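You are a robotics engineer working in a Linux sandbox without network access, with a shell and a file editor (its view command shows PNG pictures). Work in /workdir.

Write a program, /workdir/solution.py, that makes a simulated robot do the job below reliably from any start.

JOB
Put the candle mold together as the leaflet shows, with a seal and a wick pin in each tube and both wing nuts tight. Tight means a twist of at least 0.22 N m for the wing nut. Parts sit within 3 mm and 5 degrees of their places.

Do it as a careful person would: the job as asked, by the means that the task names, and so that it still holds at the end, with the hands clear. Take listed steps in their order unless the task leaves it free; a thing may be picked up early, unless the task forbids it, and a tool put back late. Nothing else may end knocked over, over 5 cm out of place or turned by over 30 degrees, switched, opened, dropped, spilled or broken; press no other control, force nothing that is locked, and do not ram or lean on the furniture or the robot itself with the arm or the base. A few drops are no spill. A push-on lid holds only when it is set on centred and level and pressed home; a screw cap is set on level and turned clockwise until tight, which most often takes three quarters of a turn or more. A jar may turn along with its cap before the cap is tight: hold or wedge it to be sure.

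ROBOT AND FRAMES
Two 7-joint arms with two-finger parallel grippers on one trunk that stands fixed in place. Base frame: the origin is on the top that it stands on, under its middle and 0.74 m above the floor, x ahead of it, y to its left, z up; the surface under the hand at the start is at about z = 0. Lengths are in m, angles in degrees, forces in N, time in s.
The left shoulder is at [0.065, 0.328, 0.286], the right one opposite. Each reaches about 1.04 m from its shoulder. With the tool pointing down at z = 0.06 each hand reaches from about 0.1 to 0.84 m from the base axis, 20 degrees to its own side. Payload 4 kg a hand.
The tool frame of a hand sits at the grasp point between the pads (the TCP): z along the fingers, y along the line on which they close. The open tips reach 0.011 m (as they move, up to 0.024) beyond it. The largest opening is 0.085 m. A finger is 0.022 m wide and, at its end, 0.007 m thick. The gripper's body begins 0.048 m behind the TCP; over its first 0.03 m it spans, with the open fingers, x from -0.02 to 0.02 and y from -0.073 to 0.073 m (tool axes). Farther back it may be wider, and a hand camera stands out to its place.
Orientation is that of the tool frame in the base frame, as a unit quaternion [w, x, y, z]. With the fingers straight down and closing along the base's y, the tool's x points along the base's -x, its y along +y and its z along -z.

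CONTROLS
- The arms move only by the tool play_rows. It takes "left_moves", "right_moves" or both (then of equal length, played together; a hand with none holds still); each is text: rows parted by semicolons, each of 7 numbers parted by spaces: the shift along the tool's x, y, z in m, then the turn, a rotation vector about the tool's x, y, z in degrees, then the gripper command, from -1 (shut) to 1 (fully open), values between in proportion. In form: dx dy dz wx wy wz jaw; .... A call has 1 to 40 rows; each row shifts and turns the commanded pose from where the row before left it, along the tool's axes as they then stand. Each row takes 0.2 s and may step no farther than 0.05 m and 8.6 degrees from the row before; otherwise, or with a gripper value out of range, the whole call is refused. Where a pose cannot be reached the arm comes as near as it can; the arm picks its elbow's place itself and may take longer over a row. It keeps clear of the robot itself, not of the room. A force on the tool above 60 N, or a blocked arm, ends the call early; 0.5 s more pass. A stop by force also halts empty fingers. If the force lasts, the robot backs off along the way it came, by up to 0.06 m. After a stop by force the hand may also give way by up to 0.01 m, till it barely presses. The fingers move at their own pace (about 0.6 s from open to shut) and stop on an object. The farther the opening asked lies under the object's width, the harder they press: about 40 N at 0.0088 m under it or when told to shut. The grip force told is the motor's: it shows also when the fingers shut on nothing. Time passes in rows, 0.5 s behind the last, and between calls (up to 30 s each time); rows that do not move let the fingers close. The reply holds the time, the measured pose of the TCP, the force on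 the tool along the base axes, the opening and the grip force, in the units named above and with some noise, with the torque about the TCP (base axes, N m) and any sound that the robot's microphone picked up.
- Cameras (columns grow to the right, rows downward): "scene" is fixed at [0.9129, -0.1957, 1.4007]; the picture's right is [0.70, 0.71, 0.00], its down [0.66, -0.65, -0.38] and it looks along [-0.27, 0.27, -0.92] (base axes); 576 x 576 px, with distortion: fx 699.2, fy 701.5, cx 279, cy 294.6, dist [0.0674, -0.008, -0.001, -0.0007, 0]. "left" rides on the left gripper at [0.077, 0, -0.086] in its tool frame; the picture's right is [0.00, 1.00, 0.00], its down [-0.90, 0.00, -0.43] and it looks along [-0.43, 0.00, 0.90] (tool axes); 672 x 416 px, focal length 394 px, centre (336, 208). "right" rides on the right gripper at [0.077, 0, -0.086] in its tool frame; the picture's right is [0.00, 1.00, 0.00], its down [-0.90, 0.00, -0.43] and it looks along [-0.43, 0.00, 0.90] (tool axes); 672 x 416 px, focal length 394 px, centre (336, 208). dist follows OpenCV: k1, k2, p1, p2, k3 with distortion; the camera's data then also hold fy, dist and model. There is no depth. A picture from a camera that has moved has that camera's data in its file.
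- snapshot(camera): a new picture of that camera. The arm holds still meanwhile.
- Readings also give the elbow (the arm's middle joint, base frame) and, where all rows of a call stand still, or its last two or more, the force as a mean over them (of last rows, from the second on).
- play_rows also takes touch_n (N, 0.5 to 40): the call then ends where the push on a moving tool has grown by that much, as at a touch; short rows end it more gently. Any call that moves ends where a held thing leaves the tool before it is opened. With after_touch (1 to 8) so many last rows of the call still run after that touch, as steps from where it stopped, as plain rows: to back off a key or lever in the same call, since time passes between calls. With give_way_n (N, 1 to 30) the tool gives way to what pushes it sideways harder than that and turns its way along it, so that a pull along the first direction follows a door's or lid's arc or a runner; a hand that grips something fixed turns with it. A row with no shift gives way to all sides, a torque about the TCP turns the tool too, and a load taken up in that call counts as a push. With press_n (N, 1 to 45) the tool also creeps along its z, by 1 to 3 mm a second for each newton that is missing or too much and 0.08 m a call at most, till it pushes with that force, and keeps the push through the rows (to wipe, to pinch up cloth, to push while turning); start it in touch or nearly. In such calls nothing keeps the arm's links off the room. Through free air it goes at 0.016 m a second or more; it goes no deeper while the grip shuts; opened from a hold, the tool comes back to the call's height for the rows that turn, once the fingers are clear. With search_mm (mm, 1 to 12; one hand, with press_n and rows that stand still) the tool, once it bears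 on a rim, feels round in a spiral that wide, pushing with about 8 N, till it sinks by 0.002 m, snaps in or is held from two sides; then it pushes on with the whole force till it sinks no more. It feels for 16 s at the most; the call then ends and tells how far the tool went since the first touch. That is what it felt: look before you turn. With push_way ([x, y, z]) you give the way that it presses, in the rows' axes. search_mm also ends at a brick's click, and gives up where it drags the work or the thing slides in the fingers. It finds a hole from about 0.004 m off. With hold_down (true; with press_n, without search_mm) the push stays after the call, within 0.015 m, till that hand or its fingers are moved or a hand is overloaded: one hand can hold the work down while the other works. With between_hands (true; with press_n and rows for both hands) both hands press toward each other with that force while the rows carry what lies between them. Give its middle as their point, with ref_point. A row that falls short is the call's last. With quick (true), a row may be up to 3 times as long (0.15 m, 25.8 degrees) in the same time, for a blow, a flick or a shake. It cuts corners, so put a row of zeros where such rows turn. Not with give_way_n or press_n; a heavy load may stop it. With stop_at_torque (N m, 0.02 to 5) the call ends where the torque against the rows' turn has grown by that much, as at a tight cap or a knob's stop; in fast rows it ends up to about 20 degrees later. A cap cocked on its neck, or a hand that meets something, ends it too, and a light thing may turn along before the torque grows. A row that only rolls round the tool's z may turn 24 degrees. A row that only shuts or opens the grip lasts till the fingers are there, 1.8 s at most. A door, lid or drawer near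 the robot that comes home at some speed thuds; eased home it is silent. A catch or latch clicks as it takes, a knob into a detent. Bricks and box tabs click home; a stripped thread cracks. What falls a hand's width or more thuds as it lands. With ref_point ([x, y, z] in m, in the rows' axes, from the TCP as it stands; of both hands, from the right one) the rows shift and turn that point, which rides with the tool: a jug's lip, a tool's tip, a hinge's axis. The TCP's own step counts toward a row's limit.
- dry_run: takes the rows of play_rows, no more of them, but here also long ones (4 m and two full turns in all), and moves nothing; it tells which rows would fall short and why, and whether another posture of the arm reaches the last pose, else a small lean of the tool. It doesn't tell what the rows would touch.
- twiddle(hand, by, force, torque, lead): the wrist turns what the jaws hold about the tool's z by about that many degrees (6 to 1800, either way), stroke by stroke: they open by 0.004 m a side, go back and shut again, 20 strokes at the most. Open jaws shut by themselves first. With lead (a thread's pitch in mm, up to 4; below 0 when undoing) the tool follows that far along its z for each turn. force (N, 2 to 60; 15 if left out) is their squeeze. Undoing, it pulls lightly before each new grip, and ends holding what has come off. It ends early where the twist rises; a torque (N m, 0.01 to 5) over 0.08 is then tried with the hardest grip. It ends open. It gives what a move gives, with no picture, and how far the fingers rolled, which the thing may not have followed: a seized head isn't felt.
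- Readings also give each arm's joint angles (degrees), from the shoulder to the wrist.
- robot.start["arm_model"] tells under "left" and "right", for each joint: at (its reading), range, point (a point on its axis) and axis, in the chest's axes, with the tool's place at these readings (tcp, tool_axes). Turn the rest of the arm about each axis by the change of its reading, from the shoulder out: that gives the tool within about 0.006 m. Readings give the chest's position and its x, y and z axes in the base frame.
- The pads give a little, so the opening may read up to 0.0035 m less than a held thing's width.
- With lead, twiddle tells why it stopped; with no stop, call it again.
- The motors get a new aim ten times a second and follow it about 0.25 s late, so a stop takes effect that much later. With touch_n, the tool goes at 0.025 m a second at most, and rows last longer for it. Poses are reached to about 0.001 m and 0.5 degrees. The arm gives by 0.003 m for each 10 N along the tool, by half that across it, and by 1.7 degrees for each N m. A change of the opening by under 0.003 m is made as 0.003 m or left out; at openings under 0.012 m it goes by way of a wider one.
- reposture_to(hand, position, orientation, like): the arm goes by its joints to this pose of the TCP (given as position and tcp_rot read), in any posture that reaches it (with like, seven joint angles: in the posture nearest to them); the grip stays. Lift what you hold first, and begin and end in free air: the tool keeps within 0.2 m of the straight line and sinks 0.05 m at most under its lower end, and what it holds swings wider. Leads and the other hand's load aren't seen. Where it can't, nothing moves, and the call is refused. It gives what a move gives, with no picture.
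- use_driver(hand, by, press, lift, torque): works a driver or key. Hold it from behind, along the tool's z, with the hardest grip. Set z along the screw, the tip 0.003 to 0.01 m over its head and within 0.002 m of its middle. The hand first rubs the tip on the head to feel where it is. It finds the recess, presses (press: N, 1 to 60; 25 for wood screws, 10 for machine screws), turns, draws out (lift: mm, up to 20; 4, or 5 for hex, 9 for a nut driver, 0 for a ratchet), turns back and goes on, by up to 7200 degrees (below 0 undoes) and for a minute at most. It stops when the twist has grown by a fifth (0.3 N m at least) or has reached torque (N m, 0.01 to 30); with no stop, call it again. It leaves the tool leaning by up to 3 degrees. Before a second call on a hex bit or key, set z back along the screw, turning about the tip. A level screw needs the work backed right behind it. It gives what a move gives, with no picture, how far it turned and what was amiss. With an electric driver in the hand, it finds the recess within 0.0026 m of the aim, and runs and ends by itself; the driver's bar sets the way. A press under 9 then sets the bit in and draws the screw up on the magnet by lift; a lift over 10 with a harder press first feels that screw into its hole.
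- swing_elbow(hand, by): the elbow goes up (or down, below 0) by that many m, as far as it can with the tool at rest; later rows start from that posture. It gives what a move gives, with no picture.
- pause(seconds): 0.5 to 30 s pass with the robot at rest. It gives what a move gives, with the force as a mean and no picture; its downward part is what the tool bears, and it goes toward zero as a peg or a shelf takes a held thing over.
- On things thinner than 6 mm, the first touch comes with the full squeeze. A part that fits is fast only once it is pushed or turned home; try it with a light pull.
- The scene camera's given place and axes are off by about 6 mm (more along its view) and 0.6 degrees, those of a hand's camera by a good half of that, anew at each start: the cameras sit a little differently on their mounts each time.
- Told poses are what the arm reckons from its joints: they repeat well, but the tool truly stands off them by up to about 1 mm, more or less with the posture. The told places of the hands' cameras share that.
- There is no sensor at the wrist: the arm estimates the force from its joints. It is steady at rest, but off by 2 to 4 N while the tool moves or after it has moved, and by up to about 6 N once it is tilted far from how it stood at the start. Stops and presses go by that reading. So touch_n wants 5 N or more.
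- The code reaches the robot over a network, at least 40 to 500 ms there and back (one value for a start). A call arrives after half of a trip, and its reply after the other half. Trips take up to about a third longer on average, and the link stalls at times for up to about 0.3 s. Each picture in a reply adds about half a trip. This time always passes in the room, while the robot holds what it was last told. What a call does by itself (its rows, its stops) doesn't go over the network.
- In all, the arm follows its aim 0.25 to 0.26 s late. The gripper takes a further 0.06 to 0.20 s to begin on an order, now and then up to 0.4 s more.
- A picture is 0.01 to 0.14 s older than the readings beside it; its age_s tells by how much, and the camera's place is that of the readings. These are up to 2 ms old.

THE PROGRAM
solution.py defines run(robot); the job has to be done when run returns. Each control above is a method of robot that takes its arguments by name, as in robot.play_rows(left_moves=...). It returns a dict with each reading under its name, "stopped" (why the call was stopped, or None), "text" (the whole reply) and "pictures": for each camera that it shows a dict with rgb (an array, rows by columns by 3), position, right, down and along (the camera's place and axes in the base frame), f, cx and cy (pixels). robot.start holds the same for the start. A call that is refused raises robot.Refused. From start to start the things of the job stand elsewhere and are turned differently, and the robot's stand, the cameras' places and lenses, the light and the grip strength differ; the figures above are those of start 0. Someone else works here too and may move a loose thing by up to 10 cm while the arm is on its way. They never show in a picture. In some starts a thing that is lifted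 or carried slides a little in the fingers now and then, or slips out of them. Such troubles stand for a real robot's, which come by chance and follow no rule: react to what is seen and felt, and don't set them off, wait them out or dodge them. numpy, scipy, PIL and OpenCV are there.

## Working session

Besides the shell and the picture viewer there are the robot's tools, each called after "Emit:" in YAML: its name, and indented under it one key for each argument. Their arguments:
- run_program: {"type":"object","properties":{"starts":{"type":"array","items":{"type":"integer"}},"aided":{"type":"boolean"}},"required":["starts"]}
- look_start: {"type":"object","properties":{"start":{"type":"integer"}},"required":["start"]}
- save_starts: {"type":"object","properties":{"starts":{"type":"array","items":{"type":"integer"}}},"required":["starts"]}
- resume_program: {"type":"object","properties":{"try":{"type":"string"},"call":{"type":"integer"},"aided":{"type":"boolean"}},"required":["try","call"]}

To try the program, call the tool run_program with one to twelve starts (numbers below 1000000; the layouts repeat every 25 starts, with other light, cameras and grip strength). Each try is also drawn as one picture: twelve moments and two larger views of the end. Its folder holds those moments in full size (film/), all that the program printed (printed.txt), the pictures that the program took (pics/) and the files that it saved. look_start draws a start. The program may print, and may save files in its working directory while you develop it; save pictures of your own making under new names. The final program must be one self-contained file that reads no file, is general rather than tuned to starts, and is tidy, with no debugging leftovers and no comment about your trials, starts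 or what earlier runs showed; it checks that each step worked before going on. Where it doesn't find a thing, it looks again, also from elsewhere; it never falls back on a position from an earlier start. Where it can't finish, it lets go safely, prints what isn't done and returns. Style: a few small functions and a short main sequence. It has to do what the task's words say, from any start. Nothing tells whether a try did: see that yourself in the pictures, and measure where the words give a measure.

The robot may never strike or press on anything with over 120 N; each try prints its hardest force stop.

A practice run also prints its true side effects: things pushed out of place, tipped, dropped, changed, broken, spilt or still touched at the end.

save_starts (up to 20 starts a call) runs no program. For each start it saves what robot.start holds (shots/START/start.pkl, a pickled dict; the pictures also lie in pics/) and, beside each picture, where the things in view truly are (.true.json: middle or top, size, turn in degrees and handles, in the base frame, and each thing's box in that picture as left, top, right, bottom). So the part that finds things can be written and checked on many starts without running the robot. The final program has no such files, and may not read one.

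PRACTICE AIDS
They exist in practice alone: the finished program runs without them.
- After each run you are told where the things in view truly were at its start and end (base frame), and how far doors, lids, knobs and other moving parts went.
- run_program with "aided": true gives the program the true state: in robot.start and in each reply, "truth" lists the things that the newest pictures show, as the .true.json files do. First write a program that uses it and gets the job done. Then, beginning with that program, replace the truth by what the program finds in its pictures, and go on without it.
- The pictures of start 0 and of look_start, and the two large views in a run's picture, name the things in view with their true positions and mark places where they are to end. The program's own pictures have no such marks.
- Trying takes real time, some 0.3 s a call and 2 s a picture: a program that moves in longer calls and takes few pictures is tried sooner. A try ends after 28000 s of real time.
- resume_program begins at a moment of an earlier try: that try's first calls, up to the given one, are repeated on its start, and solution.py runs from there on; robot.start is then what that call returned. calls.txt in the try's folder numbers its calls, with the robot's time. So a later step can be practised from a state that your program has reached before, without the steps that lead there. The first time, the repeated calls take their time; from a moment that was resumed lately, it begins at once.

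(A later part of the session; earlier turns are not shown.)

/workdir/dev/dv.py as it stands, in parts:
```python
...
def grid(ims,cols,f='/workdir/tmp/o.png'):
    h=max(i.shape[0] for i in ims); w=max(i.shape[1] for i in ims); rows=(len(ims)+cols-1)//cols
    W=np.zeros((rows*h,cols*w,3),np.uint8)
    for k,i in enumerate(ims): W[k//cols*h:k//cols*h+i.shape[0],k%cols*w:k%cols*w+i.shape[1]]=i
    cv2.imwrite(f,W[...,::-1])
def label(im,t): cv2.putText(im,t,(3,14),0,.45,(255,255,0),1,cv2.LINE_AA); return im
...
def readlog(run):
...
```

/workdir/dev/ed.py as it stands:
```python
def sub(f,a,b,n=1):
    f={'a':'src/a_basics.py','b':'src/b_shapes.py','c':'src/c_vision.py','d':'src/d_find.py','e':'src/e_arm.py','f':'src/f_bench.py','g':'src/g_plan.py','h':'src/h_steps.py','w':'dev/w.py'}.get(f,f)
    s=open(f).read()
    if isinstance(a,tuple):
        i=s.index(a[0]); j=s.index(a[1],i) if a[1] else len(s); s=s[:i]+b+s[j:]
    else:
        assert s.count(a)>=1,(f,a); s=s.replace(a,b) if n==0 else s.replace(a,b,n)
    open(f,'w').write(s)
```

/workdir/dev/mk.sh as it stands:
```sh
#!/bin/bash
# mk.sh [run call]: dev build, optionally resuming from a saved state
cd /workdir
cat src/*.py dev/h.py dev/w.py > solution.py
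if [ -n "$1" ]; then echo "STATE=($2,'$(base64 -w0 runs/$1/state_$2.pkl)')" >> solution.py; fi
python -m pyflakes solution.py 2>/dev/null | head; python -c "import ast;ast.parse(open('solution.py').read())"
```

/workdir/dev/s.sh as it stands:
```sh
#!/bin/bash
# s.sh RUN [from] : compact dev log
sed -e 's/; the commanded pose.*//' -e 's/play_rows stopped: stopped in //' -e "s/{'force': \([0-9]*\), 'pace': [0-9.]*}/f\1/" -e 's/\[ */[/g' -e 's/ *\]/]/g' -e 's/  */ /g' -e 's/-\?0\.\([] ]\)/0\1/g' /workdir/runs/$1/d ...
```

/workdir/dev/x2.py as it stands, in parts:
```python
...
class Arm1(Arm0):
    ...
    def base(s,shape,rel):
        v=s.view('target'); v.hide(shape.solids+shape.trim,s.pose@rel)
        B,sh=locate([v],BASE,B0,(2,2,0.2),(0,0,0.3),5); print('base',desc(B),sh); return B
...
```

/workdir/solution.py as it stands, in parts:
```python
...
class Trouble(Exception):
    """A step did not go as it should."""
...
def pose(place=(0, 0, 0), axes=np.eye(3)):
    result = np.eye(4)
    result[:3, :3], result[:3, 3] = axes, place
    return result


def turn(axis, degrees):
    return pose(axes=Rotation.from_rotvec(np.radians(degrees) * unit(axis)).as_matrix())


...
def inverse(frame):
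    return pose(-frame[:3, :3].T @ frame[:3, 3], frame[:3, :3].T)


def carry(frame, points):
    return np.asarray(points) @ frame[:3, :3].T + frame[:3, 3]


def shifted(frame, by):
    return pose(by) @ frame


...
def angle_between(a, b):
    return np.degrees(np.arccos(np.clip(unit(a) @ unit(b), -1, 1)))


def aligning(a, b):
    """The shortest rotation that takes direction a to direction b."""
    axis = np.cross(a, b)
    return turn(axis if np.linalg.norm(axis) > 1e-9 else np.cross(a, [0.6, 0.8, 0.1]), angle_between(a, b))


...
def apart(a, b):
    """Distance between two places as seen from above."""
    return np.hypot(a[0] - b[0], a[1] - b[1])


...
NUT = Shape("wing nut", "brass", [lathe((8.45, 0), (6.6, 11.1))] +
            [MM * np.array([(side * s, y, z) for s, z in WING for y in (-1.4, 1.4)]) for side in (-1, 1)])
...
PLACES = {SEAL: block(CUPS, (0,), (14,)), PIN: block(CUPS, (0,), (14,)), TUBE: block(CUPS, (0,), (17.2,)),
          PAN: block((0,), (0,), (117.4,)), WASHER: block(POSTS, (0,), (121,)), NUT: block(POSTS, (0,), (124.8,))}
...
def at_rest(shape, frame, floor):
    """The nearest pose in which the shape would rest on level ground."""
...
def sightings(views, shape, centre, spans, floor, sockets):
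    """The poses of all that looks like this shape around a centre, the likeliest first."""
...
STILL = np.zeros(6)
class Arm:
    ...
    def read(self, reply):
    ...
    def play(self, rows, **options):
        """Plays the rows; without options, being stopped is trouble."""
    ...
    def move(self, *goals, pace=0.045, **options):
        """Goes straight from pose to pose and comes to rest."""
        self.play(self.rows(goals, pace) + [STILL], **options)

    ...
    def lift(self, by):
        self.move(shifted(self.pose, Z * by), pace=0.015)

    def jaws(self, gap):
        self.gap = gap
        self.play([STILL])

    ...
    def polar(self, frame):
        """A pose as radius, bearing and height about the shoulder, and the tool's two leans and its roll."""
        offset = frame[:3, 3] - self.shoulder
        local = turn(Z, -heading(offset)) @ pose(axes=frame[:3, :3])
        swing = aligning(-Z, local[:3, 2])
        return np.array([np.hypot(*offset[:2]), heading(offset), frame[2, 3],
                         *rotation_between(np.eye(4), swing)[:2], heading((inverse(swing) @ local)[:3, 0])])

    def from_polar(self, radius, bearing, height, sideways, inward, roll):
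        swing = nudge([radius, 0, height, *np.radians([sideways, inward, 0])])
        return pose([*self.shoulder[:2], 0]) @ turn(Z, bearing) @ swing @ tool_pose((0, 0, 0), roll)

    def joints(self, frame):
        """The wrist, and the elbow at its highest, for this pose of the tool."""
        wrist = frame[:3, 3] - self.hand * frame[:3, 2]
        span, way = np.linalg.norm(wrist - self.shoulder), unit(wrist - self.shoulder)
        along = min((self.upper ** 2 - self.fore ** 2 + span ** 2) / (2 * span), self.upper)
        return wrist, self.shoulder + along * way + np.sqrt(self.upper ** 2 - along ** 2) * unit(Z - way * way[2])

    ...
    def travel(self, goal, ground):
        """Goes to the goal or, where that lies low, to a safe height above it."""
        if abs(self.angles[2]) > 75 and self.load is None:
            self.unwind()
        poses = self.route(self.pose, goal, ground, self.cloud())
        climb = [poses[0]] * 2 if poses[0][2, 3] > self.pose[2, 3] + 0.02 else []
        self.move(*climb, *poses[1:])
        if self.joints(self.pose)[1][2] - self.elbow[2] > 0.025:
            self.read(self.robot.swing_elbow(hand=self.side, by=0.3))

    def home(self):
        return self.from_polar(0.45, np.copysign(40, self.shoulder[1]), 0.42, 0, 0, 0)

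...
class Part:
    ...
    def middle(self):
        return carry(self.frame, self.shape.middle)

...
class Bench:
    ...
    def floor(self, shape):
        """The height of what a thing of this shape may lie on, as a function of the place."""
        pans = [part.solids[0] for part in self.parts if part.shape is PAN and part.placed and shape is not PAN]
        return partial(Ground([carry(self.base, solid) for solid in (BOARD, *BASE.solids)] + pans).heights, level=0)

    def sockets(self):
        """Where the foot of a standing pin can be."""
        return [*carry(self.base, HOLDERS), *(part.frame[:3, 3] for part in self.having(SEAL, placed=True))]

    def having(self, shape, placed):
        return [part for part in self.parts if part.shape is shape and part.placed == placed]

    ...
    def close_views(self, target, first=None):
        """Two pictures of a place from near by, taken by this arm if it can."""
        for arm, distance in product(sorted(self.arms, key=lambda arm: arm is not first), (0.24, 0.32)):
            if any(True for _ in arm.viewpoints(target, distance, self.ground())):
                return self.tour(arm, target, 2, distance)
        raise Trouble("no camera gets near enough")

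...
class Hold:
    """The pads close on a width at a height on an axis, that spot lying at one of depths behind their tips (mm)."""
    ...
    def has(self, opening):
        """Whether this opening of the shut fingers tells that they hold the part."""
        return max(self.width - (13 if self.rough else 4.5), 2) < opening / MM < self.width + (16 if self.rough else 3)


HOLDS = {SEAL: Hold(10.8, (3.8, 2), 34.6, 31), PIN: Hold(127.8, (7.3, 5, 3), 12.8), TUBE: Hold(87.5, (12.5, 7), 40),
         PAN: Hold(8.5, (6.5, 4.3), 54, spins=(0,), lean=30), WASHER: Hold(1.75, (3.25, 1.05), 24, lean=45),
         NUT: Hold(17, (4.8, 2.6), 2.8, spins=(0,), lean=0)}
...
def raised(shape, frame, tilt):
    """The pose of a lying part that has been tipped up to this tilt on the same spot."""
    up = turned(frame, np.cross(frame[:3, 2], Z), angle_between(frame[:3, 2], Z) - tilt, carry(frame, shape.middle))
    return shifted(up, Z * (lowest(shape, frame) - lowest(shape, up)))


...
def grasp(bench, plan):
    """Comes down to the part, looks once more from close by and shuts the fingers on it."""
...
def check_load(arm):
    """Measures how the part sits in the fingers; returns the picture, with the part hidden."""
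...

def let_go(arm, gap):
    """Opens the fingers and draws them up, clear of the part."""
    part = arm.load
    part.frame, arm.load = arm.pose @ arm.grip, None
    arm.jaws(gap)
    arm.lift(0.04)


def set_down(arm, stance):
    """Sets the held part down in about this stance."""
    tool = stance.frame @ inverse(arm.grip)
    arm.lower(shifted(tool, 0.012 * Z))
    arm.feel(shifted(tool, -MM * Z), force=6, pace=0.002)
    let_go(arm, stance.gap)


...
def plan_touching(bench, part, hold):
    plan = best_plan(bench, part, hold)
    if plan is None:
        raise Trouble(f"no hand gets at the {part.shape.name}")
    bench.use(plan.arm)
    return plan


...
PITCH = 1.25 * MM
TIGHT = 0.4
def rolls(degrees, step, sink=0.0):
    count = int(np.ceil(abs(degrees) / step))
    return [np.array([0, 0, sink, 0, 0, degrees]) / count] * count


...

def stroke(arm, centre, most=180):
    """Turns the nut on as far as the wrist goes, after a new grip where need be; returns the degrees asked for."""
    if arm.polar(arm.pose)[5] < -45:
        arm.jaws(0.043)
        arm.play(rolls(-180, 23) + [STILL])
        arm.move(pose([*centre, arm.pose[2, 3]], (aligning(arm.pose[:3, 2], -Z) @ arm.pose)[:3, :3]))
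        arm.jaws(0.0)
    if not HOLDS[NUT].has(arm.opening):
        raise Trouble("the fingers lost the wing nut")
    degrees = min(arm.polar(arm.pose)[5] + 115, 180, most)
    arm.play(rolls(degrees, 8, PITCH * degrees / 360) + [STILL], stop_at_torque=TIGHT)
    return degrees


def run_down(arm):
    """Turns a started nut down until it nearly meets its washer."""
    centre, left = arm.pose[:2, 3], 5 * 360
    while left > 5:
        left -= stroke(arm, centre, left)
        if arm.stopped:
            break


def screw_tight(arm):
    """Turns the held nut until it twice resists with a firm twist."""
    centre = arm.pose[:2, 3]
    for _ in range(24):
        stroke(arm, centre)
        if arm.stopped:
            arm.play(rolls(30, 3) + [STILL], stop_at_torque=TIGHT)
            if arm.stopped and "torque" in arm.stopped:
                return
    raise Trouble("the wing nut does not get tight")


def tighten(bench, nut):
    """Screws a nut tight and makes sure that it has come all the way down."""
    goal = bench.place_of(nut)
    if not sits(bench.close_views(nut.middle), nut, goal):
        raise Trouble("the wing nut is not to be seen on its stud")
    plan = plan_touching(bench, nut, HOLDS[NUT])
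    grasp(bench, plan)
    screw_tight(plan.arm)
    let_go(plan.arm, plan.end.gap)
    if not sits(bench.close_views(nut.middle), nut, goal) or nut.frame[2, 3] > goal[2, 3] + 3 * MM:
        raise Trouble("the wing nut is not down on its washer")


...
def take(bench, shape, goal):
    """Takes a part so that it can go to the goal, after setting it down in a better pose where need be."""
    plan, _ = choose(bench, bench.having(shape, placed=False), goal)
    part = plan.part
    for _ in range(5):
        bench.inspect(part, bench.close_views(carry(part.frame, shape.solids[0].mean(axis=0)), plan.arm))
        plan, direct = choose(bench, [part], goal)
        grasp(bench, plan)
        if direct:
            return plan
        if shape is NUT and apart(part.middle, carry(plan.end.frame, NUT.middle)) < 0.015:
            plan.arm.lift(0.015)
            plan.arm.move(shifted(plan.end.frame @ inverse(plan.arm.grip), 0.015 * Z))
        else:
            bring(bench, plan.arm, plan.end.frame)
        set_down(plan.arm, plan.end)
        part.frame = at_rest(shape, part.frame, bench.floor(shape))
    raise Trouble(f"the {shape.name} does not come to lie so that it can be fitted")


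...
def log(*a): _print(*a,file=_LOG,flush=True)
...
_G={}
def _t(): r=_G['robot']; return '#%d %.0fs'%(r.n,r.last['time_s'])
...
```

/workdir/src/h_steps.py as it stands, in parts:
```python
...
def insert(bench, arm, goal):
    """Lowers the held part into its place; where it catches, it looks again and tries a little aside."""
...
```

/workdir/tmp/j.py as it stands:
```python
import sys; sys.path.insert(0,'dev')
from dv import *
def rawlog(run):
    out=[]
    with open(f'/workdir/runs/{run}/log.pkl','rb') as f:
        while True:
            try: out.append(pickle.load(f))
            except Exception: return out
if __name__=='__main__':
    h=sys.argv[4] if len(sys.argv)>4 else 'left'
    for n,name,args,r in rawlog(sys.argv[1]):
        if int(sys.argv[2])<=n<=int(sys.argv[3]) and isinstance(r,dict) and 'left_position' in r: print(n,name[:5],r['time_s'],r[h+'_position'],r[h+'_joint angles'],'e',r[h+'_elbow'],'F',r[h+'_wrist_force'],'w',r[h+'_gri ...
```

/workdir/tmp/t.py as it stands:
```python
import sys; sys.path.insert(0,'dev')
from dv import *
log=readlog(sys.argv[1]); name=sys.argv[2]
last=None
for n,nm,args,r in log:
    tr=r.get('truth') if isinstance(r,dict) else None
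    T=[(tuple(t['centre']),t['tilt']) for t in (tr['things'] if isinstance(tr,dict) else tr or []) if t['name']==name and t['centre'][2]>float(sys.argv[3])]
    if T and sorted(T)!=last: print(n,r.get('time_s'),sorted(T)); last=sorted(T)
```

```bash
cd /workdir && cat > tmp/k.py <<'E'
import sys; sys.path.insert(0,'dev'); sys.path.insert(0,'tmp')
from dv import *
from j import rawlog
for run in sys.argv[1:]:
    prev=None
    for n,name,a,r in rawlog(run):
        if not isinstance(r,dict) or 'left_position' not in r: continue
        for h in ('left','right'):
            if name=='play_rows' and h+'_moves' in a:
                rows=np.array([[float(x) for x in row.split()] for row in a[h+'_moves'].split(';')])
                if abs(rows[:,5].sum())>100 and abs(rows[:,:3]).sum()<.01:
                    print(run,n,'%.0f x%.0f'%(rows[:,5].sum(),rows[0,5]),[k for k in a if 'moves' not in k],'%.1fs'%(r['time_s']-prev['time_s']),np.round(prev[h+'_joint angles']).astype(int),np.round(r[h+'_joint angles']).astype(int),r[h+'_elbow'][2])
        if name in('twiddle',): print(run,n,name,a,r['text'][-300:])
        prev=r
E
python tmp/k.py 022_start0 $(ls runs | grep -E '^(00[4-9]|01[0-5])' | while read r; do [ -f runs/$r/log.pkl ] && echo $r; done) | sed 's/_start0//; s/  */ /g' | head -50; grep -l twiddle runs/*/calls.txt
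```

```text
022 574 270 x15 ['press_n'] 7.8s [ 52 27 26 98 -13 58 -128] [ 6 33 -43 97 25 61 106] 0.6429
022 578 -180 x-22 [] 3.3s [ 6 33 -43 97 25 61 107] [ 81 57 93 100 -56 87 2] 0.5101
022 581 166 x8 ['stop_at_torque'] 5.1s [ 80 56 93 100 -57 87 3] [ 70 34 56 100 -31 63 145] 0.6328
022 583 -180 x-22 [] 3.7s [ 70 34 56 100 -31 63 145] [ 81 60 96 100 -59 90 -9] 0.492
022 586 180 x8 ['stop_at_torque'] 5.4s [ 80 60 96 100 -59 90 -9] [ 71 35 58 100 -32 64 146] 0.629
022 588 -180 x-22 [] 3.6s [ 71 35 58 100 -32 64 146] [ 80 61 98 100 -60 92 -9] 0.4839
022 591 180 x8 ['stop_at_torque'] 8.6s [ 80 61 98 100 -60 92 -9] [ 72 35 59 100 -33 64 147] 0.6269
022 593 -180 x-22 [] 3.7s [ 72 35 59 100 -33 65 147] [ 80 62 99 100 -61 93 -8] 0.4779
022 596 180 x8 ['stop_at_torque'] 7.5s [ 80 62 99 100 -61 93 -8] [ 73 36 62 100 -35 66 148] 0.622
022 598 -180 x-22 [] 3.7s [ 73 36 62 100 -35 65 148] [ 80 63 100 100 -62 95 -8] 0.4692
022 601 180 x8 ['stop_at_torque'] 7.0s [ 80 63 100 100 -62 94 -7] [ 74 37 64 100 -36 66 150] 0.6188
022 603 -180 x-22 [] 3.7s [ 74 37 64 100 -36 66 150] [ 80 64 102 101 -63 95 -7] 0.464
022 606 180 x8 ['stop_at_torque'] 6.2s [ 80 64 101 100 -62 96 -7] [ 75 38 66 100 -38 68 151] 0.6121
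022 608 -180 x-22 [] 3.7s [ 75 38 66 100 -38 68 151] [ 80 65 103 100 -63 97 -6] 0.455
022 611 180 x8 ['stop_at_torque'] 5.4s [ 80 65 103 100 -63 97 -6] [ 76 40 68 100 -39 69 153] 0.6059
022 613 -180 x-22 [] 3.7s [ 75 40 68 100 -40 69 153] [ 79 66 104 100 -64 98 -6] 0.4481
runs/014_start0/calls.txt
runs/015_start0/calls.txt
```

```bash
cd /workdir && PYTHONPATH=dev python - <<'E'
from ed import sub
sub('e',("        self.move(*climb, *poses[1:])","    def home"),'''        self.glide(climb + poses[1:])

    def glide(self, poses):
        """Goes through poses that lie close together; turning the tool lowers the elbow, so it stops to raise that."""
        while poses:
            sway = [abs(self.polar(frame) - self.polar(self.pose)) @ (0, 0, 0, 1 / 15, 0, 1 / 130) for frame in poses]
            count = next((k + 1 for k in range(len(poses)) if sway[k] > 1), len(poses))
            self.move(*poses[:count])
            self.raise_elbow()
            poses = poses[count:]

    def raise_elbow(self):
        if self.joints(self.pose)[1][2] - self.elbow[2] > 0.025:
            self.read(self.robot.swing_elbow(hand=self.side, by=0.3))

''')
sub('h','''            plan.arm.lift(0.015)
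            plan.arm.move(shifted(plan.end.frame @ inverse(plan.arm.grip), 0.015 * Z))
''','''            tip_up(plan.arm, angle_between(plan.end.frame[:3, 2], Z))
''')
sub('h','''def let_go''','''def tip_up(arm, tilt):
    """Lifts the lying part a little and tips it up to this tilt."""
    part = arm.load
    arm.lift(0.015)
    arm.glide([shifted(raised(part.shape, part.frame, step), 0.015 * Z) @ inverse(arm.grip)
               for step in np.linspace(angle_between(part.frame[:3, 2], Z), tilt, 12)[1:]])


def let_go''')
sub('h',("def stroke","def tighten"),'''def stroke(arm, centre, most=180):
    """Turns the nut on as far as the wrist goes, after a new grip where need be; centre sinks with it."""
    if arm.polar(arm.pose)[5] < -45:
        arm.jaws(0.043)
        for _ in range(2):
            arm.play(rolls(-90, 23) + [STILL])
            arm.raise_elbow()
        arm.move(pose(centre, (aligning(arm.pose[:3, 2], -Z) @ arm.pose)[:3, :3]))
        arm.jaws(0.0)
    if not HOLDS[NUT].has(arm.opening):
        raise Trouble("the fingers lost the wing nut")
    before = arm.polar(arm.pose)[5]
    degrees = min(before + 115, 180, most)
    arm.play(rolls(degrees, 8, PITCH * degrees / 360) + [STILL], stop_at_torque=TIGHT)
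    degrees = before - arm.polar(arm.pose)[5]
    centre[2] -= PITCH * degrees / 360
    return degrees


def run_down(arm):
    """Turns a started nut down until it nearly meets its washer."""
    centre, left = arm.pose[:3, 3].copy(), 5 * 360
    while left > 10:
        left -= stroke(arm, centre, left)
        if arm.stopped:
            break


def screw_tight(arm):
    """Turns the held nut until it twice resists with a firm twist."""
    centre = arm.pose[:3, 3].copy()
    for _ in range(24):
        stroke(arm, centre)
        if arm.stopped:
            arm.play(rolls(30, 3) + [STILL], stop_at_torque=TIGHT)
            if arm.stopped and "torque" in arm.stopped:
                return
    raise Trouble("the wing nut does not get tight")


''')
E
cat > dev/x4.py <<'E'

def assemble(bench):
    R=_G['robot']; rng=np.random.default_rng(1)
    def truth():
        tr=R.truth; return [u for u in (tr['things'] if isinstance(tr,dict) else tr) if u['name']=='wing nut']
    def rel(arm):
        c=carry(arm.pose@arm.grip,NUT.middle); T=[u for u in truth() if np.linalg.norm(u['centre']-c)<.03]
        return '%s t%s w%.1f'%(np.round((T[0]['centre']-c)@arm.pose[:3,:3]*1000,1),T[0]['tilt'],arm.opening*1000) if T else '?'
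    first=[u for u in R.start['truth'] if u['name']=='wing nut'] if isinstance(R.start['truth'],list) else [u for u in R.start['truth']['things'] if u['name']=='wing nut']
    nuts=bench.having(NUT,False); nut=min(nuts,key=lambda p:apart(p.middle,first[0]['centre'])) if first else nuts[0]
    for p in nuts: p.placed=p is not nut
    goal=bench.base@pose(PLACES[NUT][0])
    kinds=[('flat0',Hold(17,(4.8,),2.8,0,spins=(0,),lean=0)),('span',Hold(16.5,(11,),36,0,lean=0)),('flat2',Hold(17,(4.8,),2.8,2.0,spins=(0,),lean=0))]
    k=rng.integers(3)
    while R.last['time_s']<760:
        try:
            HOLDS[NUT]=kinds[0][1]
            plan=take(bench,NUT,goal); arm=plan.arm
            for j,(name,hold) in enumerate(kinds):
                if j:
                    set_down(arm,plan.start); nut.frame=at_rest(NUT,nut.frame,bench.floor(NUT)); plan=plan_touching(bench,nut,hold); arm=plan.arm; grasp(bench,plan)
                out=[rel(arm)]; arm.lift(.04); out.append(rel(arm))
                for _ in range(2):
                    arm.play([np.array([d,d,0,0,0,0]) for d in [.004,.004,-.004,-.004]*6]+[STILL]); out.append(rel(arm))
                log(_t(),'WATCH',name,' | '.join(out))
                with suppress(Trouble): check_load(arm)
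            arm.move(arm.pose@turn(Y,0)); c=arm.polar(arm.pose); c[3]=50*np.sign(rng.normal())*0; c[4]=-30; c[2]+=.01
            arm.move(arm.from_polar(*c)); let_go(arm,.03)
        except Trouble as e:
            log('T',e)
            for arm in bench.arms:
                arm.load=None
                with suppress(Trouble):
                    arm.jaws(.06)
                    if arm.pose[2,3]<.2: arm.lift(.04)
        for span in (.06,.15):
            F=sightings(bench.close_views(np.array([*nut.middle[:2],.015])),NUT,pose([*nut.middle[:2],0]),(span,span),bench.floor(NUT),bench.sockets())
            if F: break
        if not F: log('no sighting'); break
        nut.frame=F[0]
E
dev/mk.sh; cat dev/x4.py >> solution.py
```

```text
(no output)
```

Emit:
run_program:
  starts: [0,9,13,16,2,7]
  aided: true

```text
start 0: the program ran to its end; ended at 820 s after 371 calls; force stops 0; side effects: none; picture: runs/023_start0/film.png
truly, at the start (base frame, m): mold tube middle [0.356, 0.04, 0.059], turned 52.0 degrees; rubber seal middle [0.437, -0.082, 0.018], turned 9.0 degrees; wick pin middle [0.424, -0.01, 0.077], turned 52.0 degrees; mold tube middle [0.226, -0.064, 0.059], turned -116.0 degrees; rubber seal middle [0.328, -0.023, 0.018], turned -26.0 degrees; wick pin middle [0.376, -0.076, 0.077], turned 52.0 degrees; mold tube middle [0.742, 0.578, 0.05], turned 23.0 degrees; rubber seal middle [0.751, 0.129, 0.009], turned -163.0 degrees; wick pin middle [0.686, 0.33, 0.077], turned 52.0 degrees; mold tube middle [0.738, 0.474, 0.059], turned -59.0 degrees; rubber seal middle [0.614, 0.523, 0.014], turned 70.0 degrees; wick pin middle [0.734, 0.392, 0.077], turned 52.0 degrees; pouring pan middle [0.602, 0.121, 0.025], turned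 52.0 degrees; fiber washer middle [0.362, -0.148, 0.021], turned 52.0 degrees; fiber washer middle [0.803, 0.422, 0.021], turned 52.0 degrees; wing nut middle [0.287, -0.194, 0.007], turned 175.0 degrees
truly, at the end (base frame, m): mold tube middle [0.356, 0.04, 0.059], turned 52.0 degrees; rubber seal middle [0.437, -0.082, 0.018], turned 9.0 degrees; wick pin middle [0.423, -0.01, 0.077], turned 52.0 degrees; mold tube middle [0.226, -0.064, 0.059], turned -116.0 degrees; rubber seal middle [0.329, -0.023, 0.018], turned -26.0 degrees; wick pin middle [0.376, -0.076, 0.077], turned 52.0 degrees; mold tube middle [0.742, 0.578, 0.05], turned 23.0 degrees; rubber seal middle [0.751, 0.129, 0.009], turned -163.0 degrees; wick pin middle [0.686, 0.33, 0.077], turned 52.0 degrees; mold tube middle [0.738, 0.474, 0.059], turned -59.0 degrees; rubber seal middle [0.614, 0.523, 0.014], turned 70.0 degrees; wick pin middle [0.734, 0.392, 0.077], turned 52.0 degrees; pouring pan middle [0.602, 0.121, 0.025], turned 52.0 degrees; fiber washer middle [0.362, -0.148, 0.021], turned 52.0 degrees; fiber washer middle [0.803, 0.422, 0.021], turned 52.0 degrees; wing nut middle [0.51, -0.058, 0.02], turned -21.0 degrees
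The mold is together and both wing nuts are tight.

start 9: the program ran to its end; ended at 872 s after 400 calls; force stops 0; side effects: none; picture: runs/023_start9/film.png
truly, at the start (base frame, m): mold tube middle [0.305, -0.389, 0.05], turned 158.0 degrees; rubber seal middle [0.556, -0.245, 0.018], turned -79.0 degrees; wick pin middle [0.459, -0.145, 0.077], turned 81.0 degrees; mold tube middle [0.357, -0.191, 0.059], turned -108.0 degrees; rubber seal middle [0.483, -0.378, 0.009], turned 176.0 degrees; wick pin middle [0.449, -0.226, 0.077], turned 81.0 degrees; mold tube middle [0.699, 0.182, 0.05], turned 53.0 degrees; rubber seal middle [0.388, 0.412, 0.018], turned 5.0 degrees; wick pin middle [0.524, 0.28, 0.077], turned 81.0 degrees; mold tube middle [0.703, 0.271, 0.05], turned 103.0 degrees; rubber seal middle [0.44, 0.473, 0.018], turned 1.0 degrees; wick pin middle [0.536, 0.358, 0.077], turned 81.0 degrees; pouring pan middle [0.551, 0.057, 0.025], turned 81.0 degrees; fiber washer middle [0.472, -0.295, 0.021], turned 81.0 degrees; fiber washer middle [0.582, 0.417, 0.021], turned 81.0 degrees; wing nut middle [0.346, -0.26, 0.015], turned -164.0 degrees
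truly, at the end (base frame, m): mold tube middle [0.305, -0.389, 0.05], turned 158.0 degrees; rubber seal middle [0.556, -0.245, 0.018], turned -79.0 degrees; wick pin middle [0.46, -0.145, 0.077], turned 81.0 degrees; mold tube middle [0.357, -0.191, 0.059], turned -108.0 degrees; rubber seal middle [0.483, -0.378, 0.009], turned 176.0 degrees; wick pin middle [0.449, -0.226, 0.077], turned 81.0 degrees; mold tube middle [0.699, 0.182, 0.05], turned 53.0 degrees; rubber seal middle [0.388, 0.412, 0.018], turned 5.0 degrees; wick pin middle [0.524, 0.28, 0.077], turned 81.0 degrees; mold tube middle [0.703, 0.271, 0.05], turned 103.0 degrees; rubber seal middle [0.44, 0.473, 0.018], turned 1.0 degrees; wick pin middle [0.535, 0.359, 0.077], turned 81.0 degrees; pouring pan middle [0.552, 0.057, 0.025], turned 81.0 degrees; fiber washer middle [0.472, -0.295, 0.021], turned 81.0 degrees; fiber washer middle [0.582, 0.417, 0.021], turned 81.0 degrees; wing nut middle [0.639, 0.357, 0.02], turned 2.0 degrees
The mold is together and both wing nuts are tight.

start 13: the program ran to its end; ended at 778 s after 383 calls; force stops 0; side effects: none; picture: runs/023_start13/film.png
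truly, at the start (base frame, m): mold tube middle [0.264, 0.032, 0.059], turned -112.0 degrees; rubber seal middle [0.247, -0.163, 0.018], turned -14.0 degrees; wick pin middle [0.383, -0.038, 0.077], turned 52.0 degrees; mold tube middle [0.311, -0.032, 0.059], turned -107.0 degrees; rubber seal middle [0.179, -0.109, 0.018], turned -74.0 degrees; wick pin middle [0.335, -0.104, 0.077], turned 52.0 degrees; mold tube middle [0.597, 0.495, 0.059], turned 151.0 degrees; rubber seal middle [0.686, 0.05, 0.009], turned 68.0 degrees; wick pin middle [0.647, 0.301, 0.077], turned 52.0 degrees; mold tube middle [0.792, 0.224, 0.05], turned -77.0 degrees; rubber seal middle [0.842, 0.375, 0.018], turned -109.0 degrees; wick pin middle [0.694, 0.363, 0.077], turned 52.0 degrees; pouring pan middle [0.562, 0.093, 0.025], turned 52.0 degrees; fiber washer middle [0.321, -0.176, 0.021], turned 52.0 degrees; fiber washer middle [0.763, 0.392, 0.021], turned 52.0 degrees; wing nut middle [0.387, -0.186, 0.016], turned -57.0 degrees
truly, at the end (base frame, m): mold tube middle [0.264, 0.032, 0.059], turned -112.0 degrees; rubber seal middle [0.247, -0.163, 0.018], turned -14.0 degrees; wick pin middle [0.382, -0.037, 0.077], turned 52.0 degrees; mold tube middle [0.311, -0.032, 0.059], turned -107.0 degrees; rubber seal middle [0.179, -0.109, 0.018], turned -74.0 degrees; wick pin middle [0.335, -0.104, 0.077], turned 52.0 degrees; mold tube middle [0.597, 0.495, 0.059], turned 151.0 degrees; rubber seal middle [0.686, 0.05, 0.009], turned 68.0 degrees; wick pin middle [0.646, 0.301, 0.077], turned 52.0 degrees; mold tube middle [0.792, 0.224, 0.05], turned -77.0 degrees; rubber seal middle [0.842, 0.375, 0.018], turned -109.0 degrees; wick pin middle [0.694, 0.363, 0.077],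 turned 52.0 degrees; pouring pan middle [0.562, 0.093, 0.025], turned 52.0 degrees; fiber washer middle [0.321, -0.176, 0.021], turned 52.0 degrees; fiber washer middle [0.763, 0.392, 0.021], turned 52.0 degrees; wing nut middle [0.393, -0.073, 0.02], turned 146.0 degrees
The mold is together and both wing nuts are tight.

start 16: the program ran to its end; ended at 774 s after 377 calls; force stops 0; side effects: none; picture: runs/023_start16/film.png
truly, at the start (base frame, m): mold tube middle [0.538, -0.173, 0.059], turned 89.0 degrees; rubber seal middle [0.489, -0.244, 0.018], turned 92.0 degrees; wick pin middle [0.449, -0.152, 0.077], turned 76.0 degrees; mold tube middle [0.498, -0.388, 0.05], turned -22.0 degrees; rubber seal middle [0.325, -0.301, 0.018], turned 158.0 degrees; wick pin middle [0.431, -0.232, 0.077], turned 76.0 degrees; mold tube middle [0.67, 0.045, 0.05], turned -12.0 degrees; rubber seal middle [0.495, 0.325, 0.018], turned -170.0 degrees; wick pin middle [0.552, 0.265, 0.077], turned 76.0 degrees; mold tube middle [0.717, 0.259, 0.05], turned -46.0 degrees; rubber seal middle [0.687, 0.114, 0.009], turned -14.0 degrees; wick pin middle [0.571, 0.341, 0.077], turned 76.0 degrees; pouring pan middle [0.55, 0.047, 0.025], turned -99.0 degrees; fiber washer middle [0.447, -0.303, 0.021], turned 76.0 degrees; fiber washer middle [0.622, 0.395, 0.021], turned 76.0 degrees; wing nut middle [0.355, -0.37, 0.007], turned 111.0 degrees
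truly, at the end (base frame, m): mold tube middle [0.539, -0.173, 0.059], turned 89.0 degrees; rubber seal middle [0.489, -0.244, 0.018], turned 92.0 degrees; wick pin middle [0.449, -0.152, 0.077], turned 76.0 degrees; mold tube middle [0.498, -0.388, 0.05], turned -22.0 degrees; rubber seal middle [0.325, -0.301, 0.018], turned 158.0 degrees; wick pin middle [0.431, -0.232, 0.077], turned 76.0 degrees; mold tube middle [0.67, 0.045, 0.05], turned -12.0 degrees; rubber seal middle [0.495, 0.325, 0.018], turned -170.0 degrees; wick pin middle [0.552, 0.265, 0.077], turned 76.0 degrees; mold tube middle [0.717, 0.259, 0.05], turned -46.0 degrees; rubber seal middle [0.687, 0.114, 0.009], turned -14.0 degrees; wick pin middle [0.571, 0.341, 0.077], turned 76.0 degrees; pouring pan middle [0.55, 0.047, 0.025], turned -99.0 degrees; fiber washer middle [0.447, -0.303, 0.021], turned 76.0 degrees; fiber washer middle [0.622, 0.395, 0.021], turned 76.0 degrees; wing nut middle [0.52, 0.402, 0.015], turned -163.0 degrees
The mold is together and both wing nuts are tight.

start 2: the program ran to its end; ended at 794 s after 365 calls; force stops 0; side effects: none; picture: runs/023_start2/film.png
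truly, at the start (base frame, m): mold tube middle [0.134, -0.066, 0.059], turned -69.0 degrees; rubber seal middle [0.344, -0.177, 0.018], turned 78.0 degrees; wick pin middle [0.343, -0.087, 0.077], turned 34.0 degrees; mold tube middle [0.203, -0.322, 0.05], turned -42.0 degrees; rubber seal middle [0.294, -0.248, 0.018], turned 81.0 degrees; wick pin middle [0.277, -0.134, 0.077], turned 34.0 degrees; mold tube middle [0.659, 0.215, 0.059], turned 70.0 degrees; rubber seal middle [0.752, 0.33, 0.018], turned -118.0 degrees; wick pin middle [0.697, 0.156, 0.077], turned 34.0 degrees; mold tube middle [0.66, 0.312, 0.059], turned -114.0 degrees; rubber seal middle [0.74, 0.012, 0.009], turned 26.0 degrees; wick pin middle [0.761, 0.201, 0.077], turned 34.0 degrees; pouring pan middle [0.577, -0.016, 0.025], turned -144.0 degrees; fiber washer middle [0.242, -0.199, 0.021], turned 34.0 degrees; fiber washer middle [0.836, 0.208, 0.021], turned 34.0 degrees; wing nut middle [0.121, -0.189, 0.007], turned -130.0 degrees
truly, at the end (base frame, m): mold tube middle [0.134, -0.066, 0.059], turned -69.0 degrees; rubber seal middle [0.344, -0.177, 0.018], turned 78.0 degrees; wick pin middle [0.34, -0.089, 0.077], turned 34.0 degrees; mold tube middle [0.203, -0.322, 0.05], turned -42.0 degrees; rubber seal middle [0.294, -0.248, 0.018], turned 81.0 degrees; wick pin middle [0.277, -0.135, 0.077], turned 34.0 degrees; mold tube middle [0.659, 0.215, 0.059], turned 70.0 degrees; rubber seal middle [0.752, 0.33, 0.018], turned -118.0 degrees; wick pin middle [0.697, 0.157, 0.077], turned 34.0 degrees; mold tube middle [0.66, 0.312, 0.059], turned -114.0 degrees; rubber seal middle [0.74, 0.012, 0.009], turned 26.0 degrees; wick pin middle [0.761, 0.201, 0.077], turned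 34.0 degrees; pouring pan middle [0.577, -0.016, 0.025], turned -144.0 degrees; fiber washer middle [0.242, -0.199, 0.021], turned 34.0 degrees; fiber washer middle [0.836, 0.208, 0.021], turned 34.0 degrees; wing nut middle [0.438, -0.144, 0.02], turned 156.0 degrees
The mold is together and both wing nuts are tight.

start 7: the program ran to its end; ended at 808 s after 355 calls; force stops 0; side effects: none; picture: runs/023_start7/film.png
truly, at the start (base frame, m): mold tube middle [0.237, -0.027, 0.059], turned 34.0 degrees; rubber seal middle [0.225, -0.268, 0.018], turned -135.0 degrees; wick pin middle [0.286, -0.096, 0.077], turned 34.0 degrees; mold tube middle [0.059, -0.227, 0.05], turned -7.0 degrees; rubber seal middle [0.339, -0.194, 0.018], turned 111.0 degrees; mold tube middle [0.66, 0.353, 0.059], turned 38.0 degrees; rubber seal middle [0.761, 0.114, 0.018], turned 13.0 degrees; wick pin middle [0.642, 0.145, 0.077], turned 34.0 degrees; mold tube middle [0.775, 0.351, 0.05], turned -39.0 degrees; rubber seal middle [0.702, -0.026, 0.009], turned 20.0 degrees; wick pin middle [0.706, 0.189, 0.077], turned 34.0 degrees; pouring pan middle [0.496, -0.027, 0.025], turned 34.0 degrees; fiber washer middle [0.184, -0.207, 0.021], turned 34.0 degrees; fiber washer middle [0.781, 0.196, 0.021], turned 34.0 degrees; wing nut middle [0.836, 0.082, 0.007], turned 168.0 degrees; candle mold base middle [0.432, 0.069, 0.076], turned 34.0 degrees
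truly, at the end (base frame, m): mold tube middle [0.237, -0.027, 0.059], turned 34.0 degrees; rubber seal middle [0.225, -0.268, 0.018], turned -135.0 degrees; wick pin middle [0.286, -0.096, 0.077], turned 34.0 degrees; mold tube middle [0.059, -0.227, 0.05], turned -7.0 degrees; rubber seal middle [0.339, -0.194, 0.018], turned 111.0 degrees; wick pin middle [0.219, -0.143, 0.077], turned 34.0 degrees; mold tube middle [0.66, 0.353, 0.059], turned 38.0 degrees; rubber seal middle [0.761, 0.114, 0.018], turned 13.0 degrees; wick pin middle [0.641, 0.145, 0.077], turned 34.0 degrees; mold tube middle [0.775, 0.351, 0.05], turned -39.0 degrees; rubber seal middle [0.702, -0.026, 0.009], turned 20.0 degrees; wick pin middle [0.706, 0.19, 0.077], turned 34.0 degrees; pouring pan middle [0.496, -0.027, 0.025], turned 34.0 degrees; fiber washer middle [0.184, -0.207, 0.021], turned 34.0 degrees; fiber washer middle [0.781, 0.195, 0.021], turned 34.0 degrees; wing nut middle [0.052, -0.127, 0.007], turned 41.0 degrees
The mold is together and both wing nuts are tight.
```

```bash
cd /workdir; for s in 0 9 13 16 2 7; do echo "== $s"; dev/s.sh 023_start$s | grep -E "WATCH|choose|TROUBLE|^T |left the tool|sighting" | sed -e 's/wing nut //; s/ roll.*//; s/ e-\?[0-9.]* ([^)]*)//; s/choose //; s/WATCH //; s/ [0-9]*s / /' | grep -v "direct" | awk '/ \| /{split($0,a," \\| "); print a[1]" > "a[4]; next}{print}' | cut -c1-120; done
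```

```text
== 0
#57 s0/d5.5 DOWN98 l a98 lean 2>1
#63 s0/d5.5 DOWN98 l a105 lean 5>7
#66 inspect TROUBLE the is not where it was
#66 grasp TROUBLE the is not where it was
T the is not where it was
#73 s0/d1.7 DOWN98 l a98 lean 1>12
#77 s4/d6.2 DOWN98R l a98 lean 0>14
#94 s4/d4.3 DOWN29 l a82 lean 14>52
#131 flat0 [0.7 -0.2 -0.1] t0 w4.0 > [0.7 -0.8 -0.3] t0 w4.0
#146 span [0.7 -0.2 -0.1] t0 w36.0 > [0.7 0.2 -0.2] t0 w36.0
#160 flat2 [1.1 0.2 -0.1] t1 w4.0 > [1.7 0 -0.6] t1 w4.0
#174 s0/d3.0 DOWN98 l a112 lean 1>15
#197 s0/d1.7 DOWN98 l a98 lean 0>12
#215 s0/d5.5 DOWN98 l a98 lean 0>1
T the does not come to lie so that it can be fitted
#272 s0/d1.7 DOWN98 l a98 lean 5>11
#276 s0/d1.7 DOWN98 l a98 lean 0>11
#294 s7/d1.7 DOWN29 l a82 lean 25>52
#331 flat0 [-0.1 0.1 -0.1] t0 w4.0 > [0.9 0.1 0.1] t0 w4.0
#347 span [-0.5 0.2 -0.1] t0 w36.0 > [0.1 0.4 0.2] t0 w36.0
#361 flat2 [1.4 -0.1 -0.1] t1 w4.0 > [1.3 0.3 -0.1] t0 w4.0
== 9
#59 s0/d3.0 DOWN98 l a112 lean 1>15
#63 s-0/d3.0 DOWN98 l a112 lean 1>15
#83 s0/d4.3 DOWN30 l a90 lean 9>60
 #91 row 1 (left hand): the held thing left the tool
#91 grasp TROUBLE the left arm was stopped: stopped in row 1 (left hand): the held thing left the tool
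T the left arm was stopped: stopped in row 1 (left hand): the held thing left the tool
#99 s-0/d1.7 DOWN98 l a105 lean 6>11
#103 s-4/d3.0 DOWN98 l a98 lean 0>9
#125 s-4/d4.3 DOWN98 l a112 lean 1>15
#146 s4/d4.3 DOWN29 l a90 lean 10>60
#154 grasp TROUBLE the fingers did not get hold of the wing nut
T the fingers did not get hold of the wing nut
#162 s4/d1.7 DOWN98 l a105 lean 2>13
#166 s4/d3.0 DOWN98 l a98 lean 0>10
#185 s0/d3.0 DOWN29 l a90 lean 8>60
#219 flat0 [-0.5 0.1 0.6] t1 w4.0 > [0.3 0.2 -0.3] t0 w4.0
#234 span [0.5 1. 0.6] t1 w36.0 > [1. 1.2 0] t1 w36.0
#248 flat2 [0.3 0.4 0.6] t1 w4.0 > [0.4 0.7 1.1] t0 w4.0
#258 s-7/d1.7 DOWN98 l a105 lean 8>10
#263 s-7/d3.0 DOWN98 l a112 lean 1>15
#283 s-0/d3.0 DOWN98 l a112 lean 0>15
 #294 row 6 (left hand): the held thing left the tool
#294 travel TROUBLE the left arm was stopped: stopped in row 6 (left hand): the held thing left the tool
T the left arm was stopped: stopped in row 6 (left hand): the held thing left the tool
#301 s0/d3.0 DOWN98 l a98 lean 6>10
#305 s0/d1.7 DOWN98 l a98 lean 1>12
#325 s7/d3.0 DOWN29 l a90 lean 21>60
#362 flat0 [0.2 -0.7 0.6] t0 w4.0 > [0.7 0.2 0.6] t0 w4.0
#376 span [0.6 -0.5 0.6] t0 w36.0 > [0.4 -0.5 0.8] t0 w36.0
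#390 flat2 [-0.5 0.4 1.] t2 w4.0 > [-0.3 0.2 1.1] t2 w4.0
== 13
#59 s-7/d3.0 DOWN30 l a75 lean 25>45
#63 s-7/d4.3 DOWN30 l a75 lean 23>45
#97 flat0 [1. 1. -0.3] t1 w3.9 > [1.4 0.9 -0.3] t0 w3.9
#112 span [0 0.3 0.1] t0 w36.1 > [0.7 0.1 0] t0 w36.1
#126 flat2 [0.7 -0.6 -0.3] t0 w3.9 > [1. 0.2 -0.6] t0 w3.9
#135 s0/d3.0 DOWN98 l a112 lean 1>15
#159 s-7/d4.3 DOWN29 r a82 lean 15>52
#194 flat0 [1. 0.7 -0.3] t0 w3.9 > [1.4 -0.4 -0.7] t0 w3.9
#208 span [0.7 -0.5 -0.3] t0 w36.1 > [0.7 -0.2 -0.6] t0 w36.1
#222 flat2 [1.1 -0.1 -0.3] t1 w3.9 > [0.9 -0.1 -0.5] t0 w3.9
#232 s0/d1.7 DOWN98 l a98 lean 0>11
#257 s7/d3.0 DOWN29 l a82 lean 26>53
#287 inspect TROUBLE the is not where it was
#287 grasp TROUBLE the is not where it was
T the is not where it was
#294 TROUBLE no loose part of this kind is in sight and within reach
T no loose part of this kind is in sight and within reach
#316 flat0 [-0.6 -0.5 -0.3] t0 w3.9 > [-0.2 0.3 -0.5] t0 w3.9
T no hand gets at the wing nut
T no loose part of this kind is in sight and within reach
T no loose part of this kind is in sight and within reach
T no loose part of this kind is in sight and within reach
#364 flat0 [-0.5 0.1 -0.3] t0 w3.9 > [0.3 -0.2 -0.3] t0 w3.9
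T no hand gets at the wing nut
== 16
#59 s0/d4.3 DOWN98 r a98 lean 1>1
#64 s-4/d4.3 DOWN98 r a98 lean 1>1
#85 s-7/d4.3 DOWN29 r a82 lean 15>53
#125 flat0 [-0.1 0.1 0.1] t2 w4.0 > [0.5 0.1 0.2] t1 w4.0
#139 span [0.3 -0.5 0.1] t1 w36.0 > [0.3 0.1 -0.2] t1 w36.0
#153 flat2 [0.1 0.5 0.1] t2 w4.0 > [0.8 0.9 -0.3] t2 w4.0
#162 s-0/d3.7 DOWN98R l a113 lean 0>15
#166 s0/d1.2 DOWN98R l a114 lean 0>16
#185 inspect TROUBLE the is not where it was
T the is not where it was
#192 TROUBLE no loose part of this kind is in sight and within reach
T no loose part of this kind is in sight and within reach
T no loose part of this kind is in sight and within reach
T no loose part of this kind is in sight and within reach
T no loose part of this kind is in sight and within reach
T no loose part of this kind is in sight and within reach
T no loose part of this kind is in sight and within reach
T no loose part of this kind is in sight and within reach
T no loose part of this kind is in sight and within reach
T no loose part of this kind is in sight and within reach
T no loose part of this kind is in sight and within reach
T no loose part of this kind is in sight and within reach
T no loose part of this kind is in sight and within reach
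T no loose part of this kind is in sight and within reach
T no loose part of this kind is in sight and within reach
T no loose part of this kind is in sight and within reach
T no loose part of this kind is in sight and within reach
T no loose part of this kind is in sight and within reach
T no loose part of this kind is in sight and within reach
T no loose part of this kind is in sight and within reach
T no loose part of this kind is in sight and within reach
T no loose part of this kind is in sight and within reach
T no loose part of this kind is in sight and within reach
T no loose part of this kind is in sight and within reach
T no loose part of this kind is in sight and within reach
T no loose part of this kind is in sight and within reach
T no loose part of this kind is in sight and within reach
T no loose part of this kind is in sight and within reach
T no loose part of this kind is in sight and within reach
T no loose part of this kind is in sight and within reach
== 2
#59 s0/d5.5 DOWN98 l a105 lean 1>7
#64 s0/d4.3 DOWN98 l a105 lean 7>7
#83 s7/d4.3 DOWN29 l a82 lean 15>53
#117 flat0 [0.3 0.1 -0.1] t0 w4.1 > [-0.3 -0.2 -0.5] t0 w4.1
#132 span [0.2 0.3 -0.1] t0 w36.0 > [0.7 0 0.3] t0 w36.0
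#146 flat2 [-0.1 0.4 -0.1] t1 w4.1 > [0 0.1 -0.6] t1 w4.1
#169 flat0 [-0.3 -0.1 0.2] t2 w4.1 > [-0.2 1.2 -0.5] t2 w4.1
#183 span [0.2 0.6 -0.1] t0 w36.0 > [-0.3 0.3 -0.7] t0 w36.0
#197 flat2 [-0.1 -0.3 -0.1] t1 w4.1 > [-0.7 0.4 0.1] t0 w4.1
#206 s7/d1.7 DOWN30 r a68 lean 46>37
#211 s-4/d3.0 DOWN98 l a112 lean 1>15
#231 s-4/d3.0 DOWN29 l a90 lean 8>60
#240 grasp TROUBLE the fingers did not get hold of the wing nut
T the fingers did not get hold of the wing nut
#247 s7/d1.7 DOWN98 l a98 lean 7>12
#252 s0/d3.0 DOWN98 l a98 lean 0>10
#271 s4/d3.0 DOWN98 l a112 lean 1>15
#291 s7/d1.7 DOWN30 l a82 lean 31>52
#326 flat0 [0.1 -0.1 -0.1] t1 w4.1 > [0.4 0.3 -0.6] t1 w4.1
#340 span [0.5 0.6 -0.1] t0 w36.0 > [0.2 0.7 -0.4] t0 w36.0
#354 flat2 [0.5 0.5 -0.1] t0 w4.1 > [0 -0.2 0.3] t0 w4.1
== 7
#59 s-7/d6.2 DOWN98R l a98 lean 30>34
#63 s-4/d3.7 DOWN98R l a97 lean 23>23
#82 s0/d1.7 DOWN98 l a98 lean 1>11
#100 s-0/d3.0 DOWN98 l a112 lean 1>15
#118 s0/d5.5 DOWN98 l a98 lean 0>4
#136 s0/d5.5 DOWN98 l a98 lean 1>1
T the does not come to lie so that it can be fitted
#163 s0/d3.7 DOWN98R l a98 lean 0>15
#181 s0/d1.7 DOWN98 l a98 lean 0>10
#200 s0/d3.0 DOWN98 l a112 lean 0>15
#218 s0/d4.3 DOWN98 l a98 lean 0>5
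#236 s4/d3.0 DOWN98 l a98 lean 0>9
T the does not come to lie so that it can be fitted
#257 s0/d3.0 DOWN98 l a112 lean 1>15
#279 s0/d5.5 DOWN98 l a98 lean 0>4
T the does not come to lie so that it can be fitted
```

```bash
cd /workdir && python tmp/t.py 023_start0 "wing nut" 0 | awk '$1<=80'; python tmp/t.py 023_start13 "wing nut" 0 | awk '$1>=272&&$1<=295';  python tmp/t.py 023_start16 "wing nut" 0 | awk '$1>=160&&$1<=195'; dev/s.sh 023_start0 | sed -n '6,16p'; dev/s.sh 023_start13 | grep -E "^#2(7[0-9]|8[0-9]) "; dev/s.sh 023_start16 | grep -E "^#1(6[2-9]|7[0-9]|8[0-9]) "; python - <<'E'
import sys; sys.path.insert(0,'dev')
from dv import *
ims=[]
for run,ns in (('023_start0',(63,66)),('023_start13',(283,284,287)),('023_start16',(183,185))):
  for n,name,args,r in readlog(run):
    if name=='snapshot' and n in ns: ims.append(label(cv2.resize(r['pictures'][args['camera']]['rgb'],None,fx=.66,fy=.66),run+' '+str(n)))
grid(ims,3)
E
```

```text
0 0.0 [((0.287, -0.194, 0.007), 98)]
65 147.4 [((0.224, -0.235, 0.007), 98)]
272 552.9 [((0.455, -0.079, 0.039), 30)]
273 554.8 [((0.454, -0.079, 0.04), 30)]
274 555.7 [((0.454, -0.08, 0.037), 30)]
275 557.9 [((0.454, -0.08, 0.023), 30)]
276 559.0 [((0.457, -0.075, 0.02), 0)]
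286 577.8 [((0.395, -0.074, 0.02), 0)]
173 395.7 [((0.35, -0.258, 0.016), 106)]
174 397.2 [((0.351, -0.257, 0.054), 100)]
175 401.1 [((0.566, 0.09, 0.188), 97)]
176 403.9 [((0.52, 0.407, 0.188), 84)]
177 411.2 [((0.519, 0.406, 0.029), 84)]
178 413.6 [((0.52, 0.406, 0.019), 84)]
179 415.2 [((0.52, 0.402, 0.015), 114)]
#63 137s inspect n2 [0.85, 0.92] 0.92 moved d [-0.1 -0.5 0.3] r [0.9 0.3 1.2] err [-0.8 -0.5 0.8] tilt 100.1/98
#63 137s choose s0/d5.5 wing nut DOWN98 l e5.3 (2.8/16 2.8/16) a105 lean 5>7 roll -28>-7 at [0.286 -0.194 0.008]
#66 147s inspect TROUBLE the wing nut is not where it was
#66 147s grasp TROUBLE the wing nut is not where it was
T the wing nut is not where it was
#73 157s choose s0/d1.7 wing nut DOWN98 l e2.2 (3.7/16 3.1/16) a98 lean 1>12 roll -13>103 at [0.223 -0.235 0.007]
#77 164s inspect n2 [0.92, 0.92] 0.92 moved d [-0.1 0 -0.1] r [-1. -0.6 2.] err [-1. 0 -0.2] tilt 98.0/98
#77 164s choose s4/d6.2 wing nut DOWN98R l e5.1 (3.3/16 2.7/16) a98 lean 0>14 roll -104>13 at [0.223 -0.235 0.007]
#80 177s inspect n1 [0.83, 0.84] 0.84 moved d [0.3 0 0.3] r [0 0 -2.7] err [-0.8 0 0.1] tilt 98.0/98
#83 182s grasp width 20.8 tool err d [0.4 0.8 0.1] r [0.1 -0.2 -0.2]
#88 199s feel f6 above 1.8 xy [0.7 0] F [0.3 2.3 1.6] 
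#275 558s feel f6 above -0.9 xy [0.1 0.1] F [-1.6 0.6 -0.7] 
#277 560s set_down 
#284 570s inspect n2 [0.26, 0.37, 0.82, 0.29, 0.23, 0.22] 0.22 moved d [3.5 6.8 0.3] r [-3.2 0.6 4.5] err [0.2 0.6 0] tilt 3.2/0
#284 570s choose s0/d4.8 wing nut direct l e7.0 (3.7/16 3.4/16) a0 lean 3>0 roll 18>-88 at [0.457 -0.074 0.02]
#287 578s inspect TROUBLE the wing nut is not where it was
#287 578s grasp TROUBLE the wing nut is not where it was
#162 366s choose s-0/d3.7 wing nut DOWN98R l e4.9 (3.4/16 3.0/16) a113 lean 0>15 roll -80>66 at [0.346 -0.255 0.015]
#166 375s inspect n2 [0.87, 0.9] 0.90 moved d [0 0.1 0] r [1. -0.8 -0.1] err [0.1 -0.4 0.3] tilt 114.0/114
#166 375s choose s0/d1.2 wing nut DOWN98R l e3.7 (3.2/16 3.4/16) a114 lean 0>16 roll 115>4 at [0.346 -0.255 0.015]
#170 391s inspect n1 [0.95, 0.96] 0.96 moved d [-0.4 -0.4 0] r [0 0.8 1.1] err [-0.2 -0.7 0.3] tilt 114.0/114
#173 396s grasp width 12.3 tool err d [0.2 0 1.6] r [-0.1 -0.1 -0.2]
#178 414s feel f6 above 2.0 xy [-0.1 -0.3] F [-1.4 -0.2 6.8] 
#180 417s set_down 
#185 426s inspect TROUBLE the wing nut is not where it was
```

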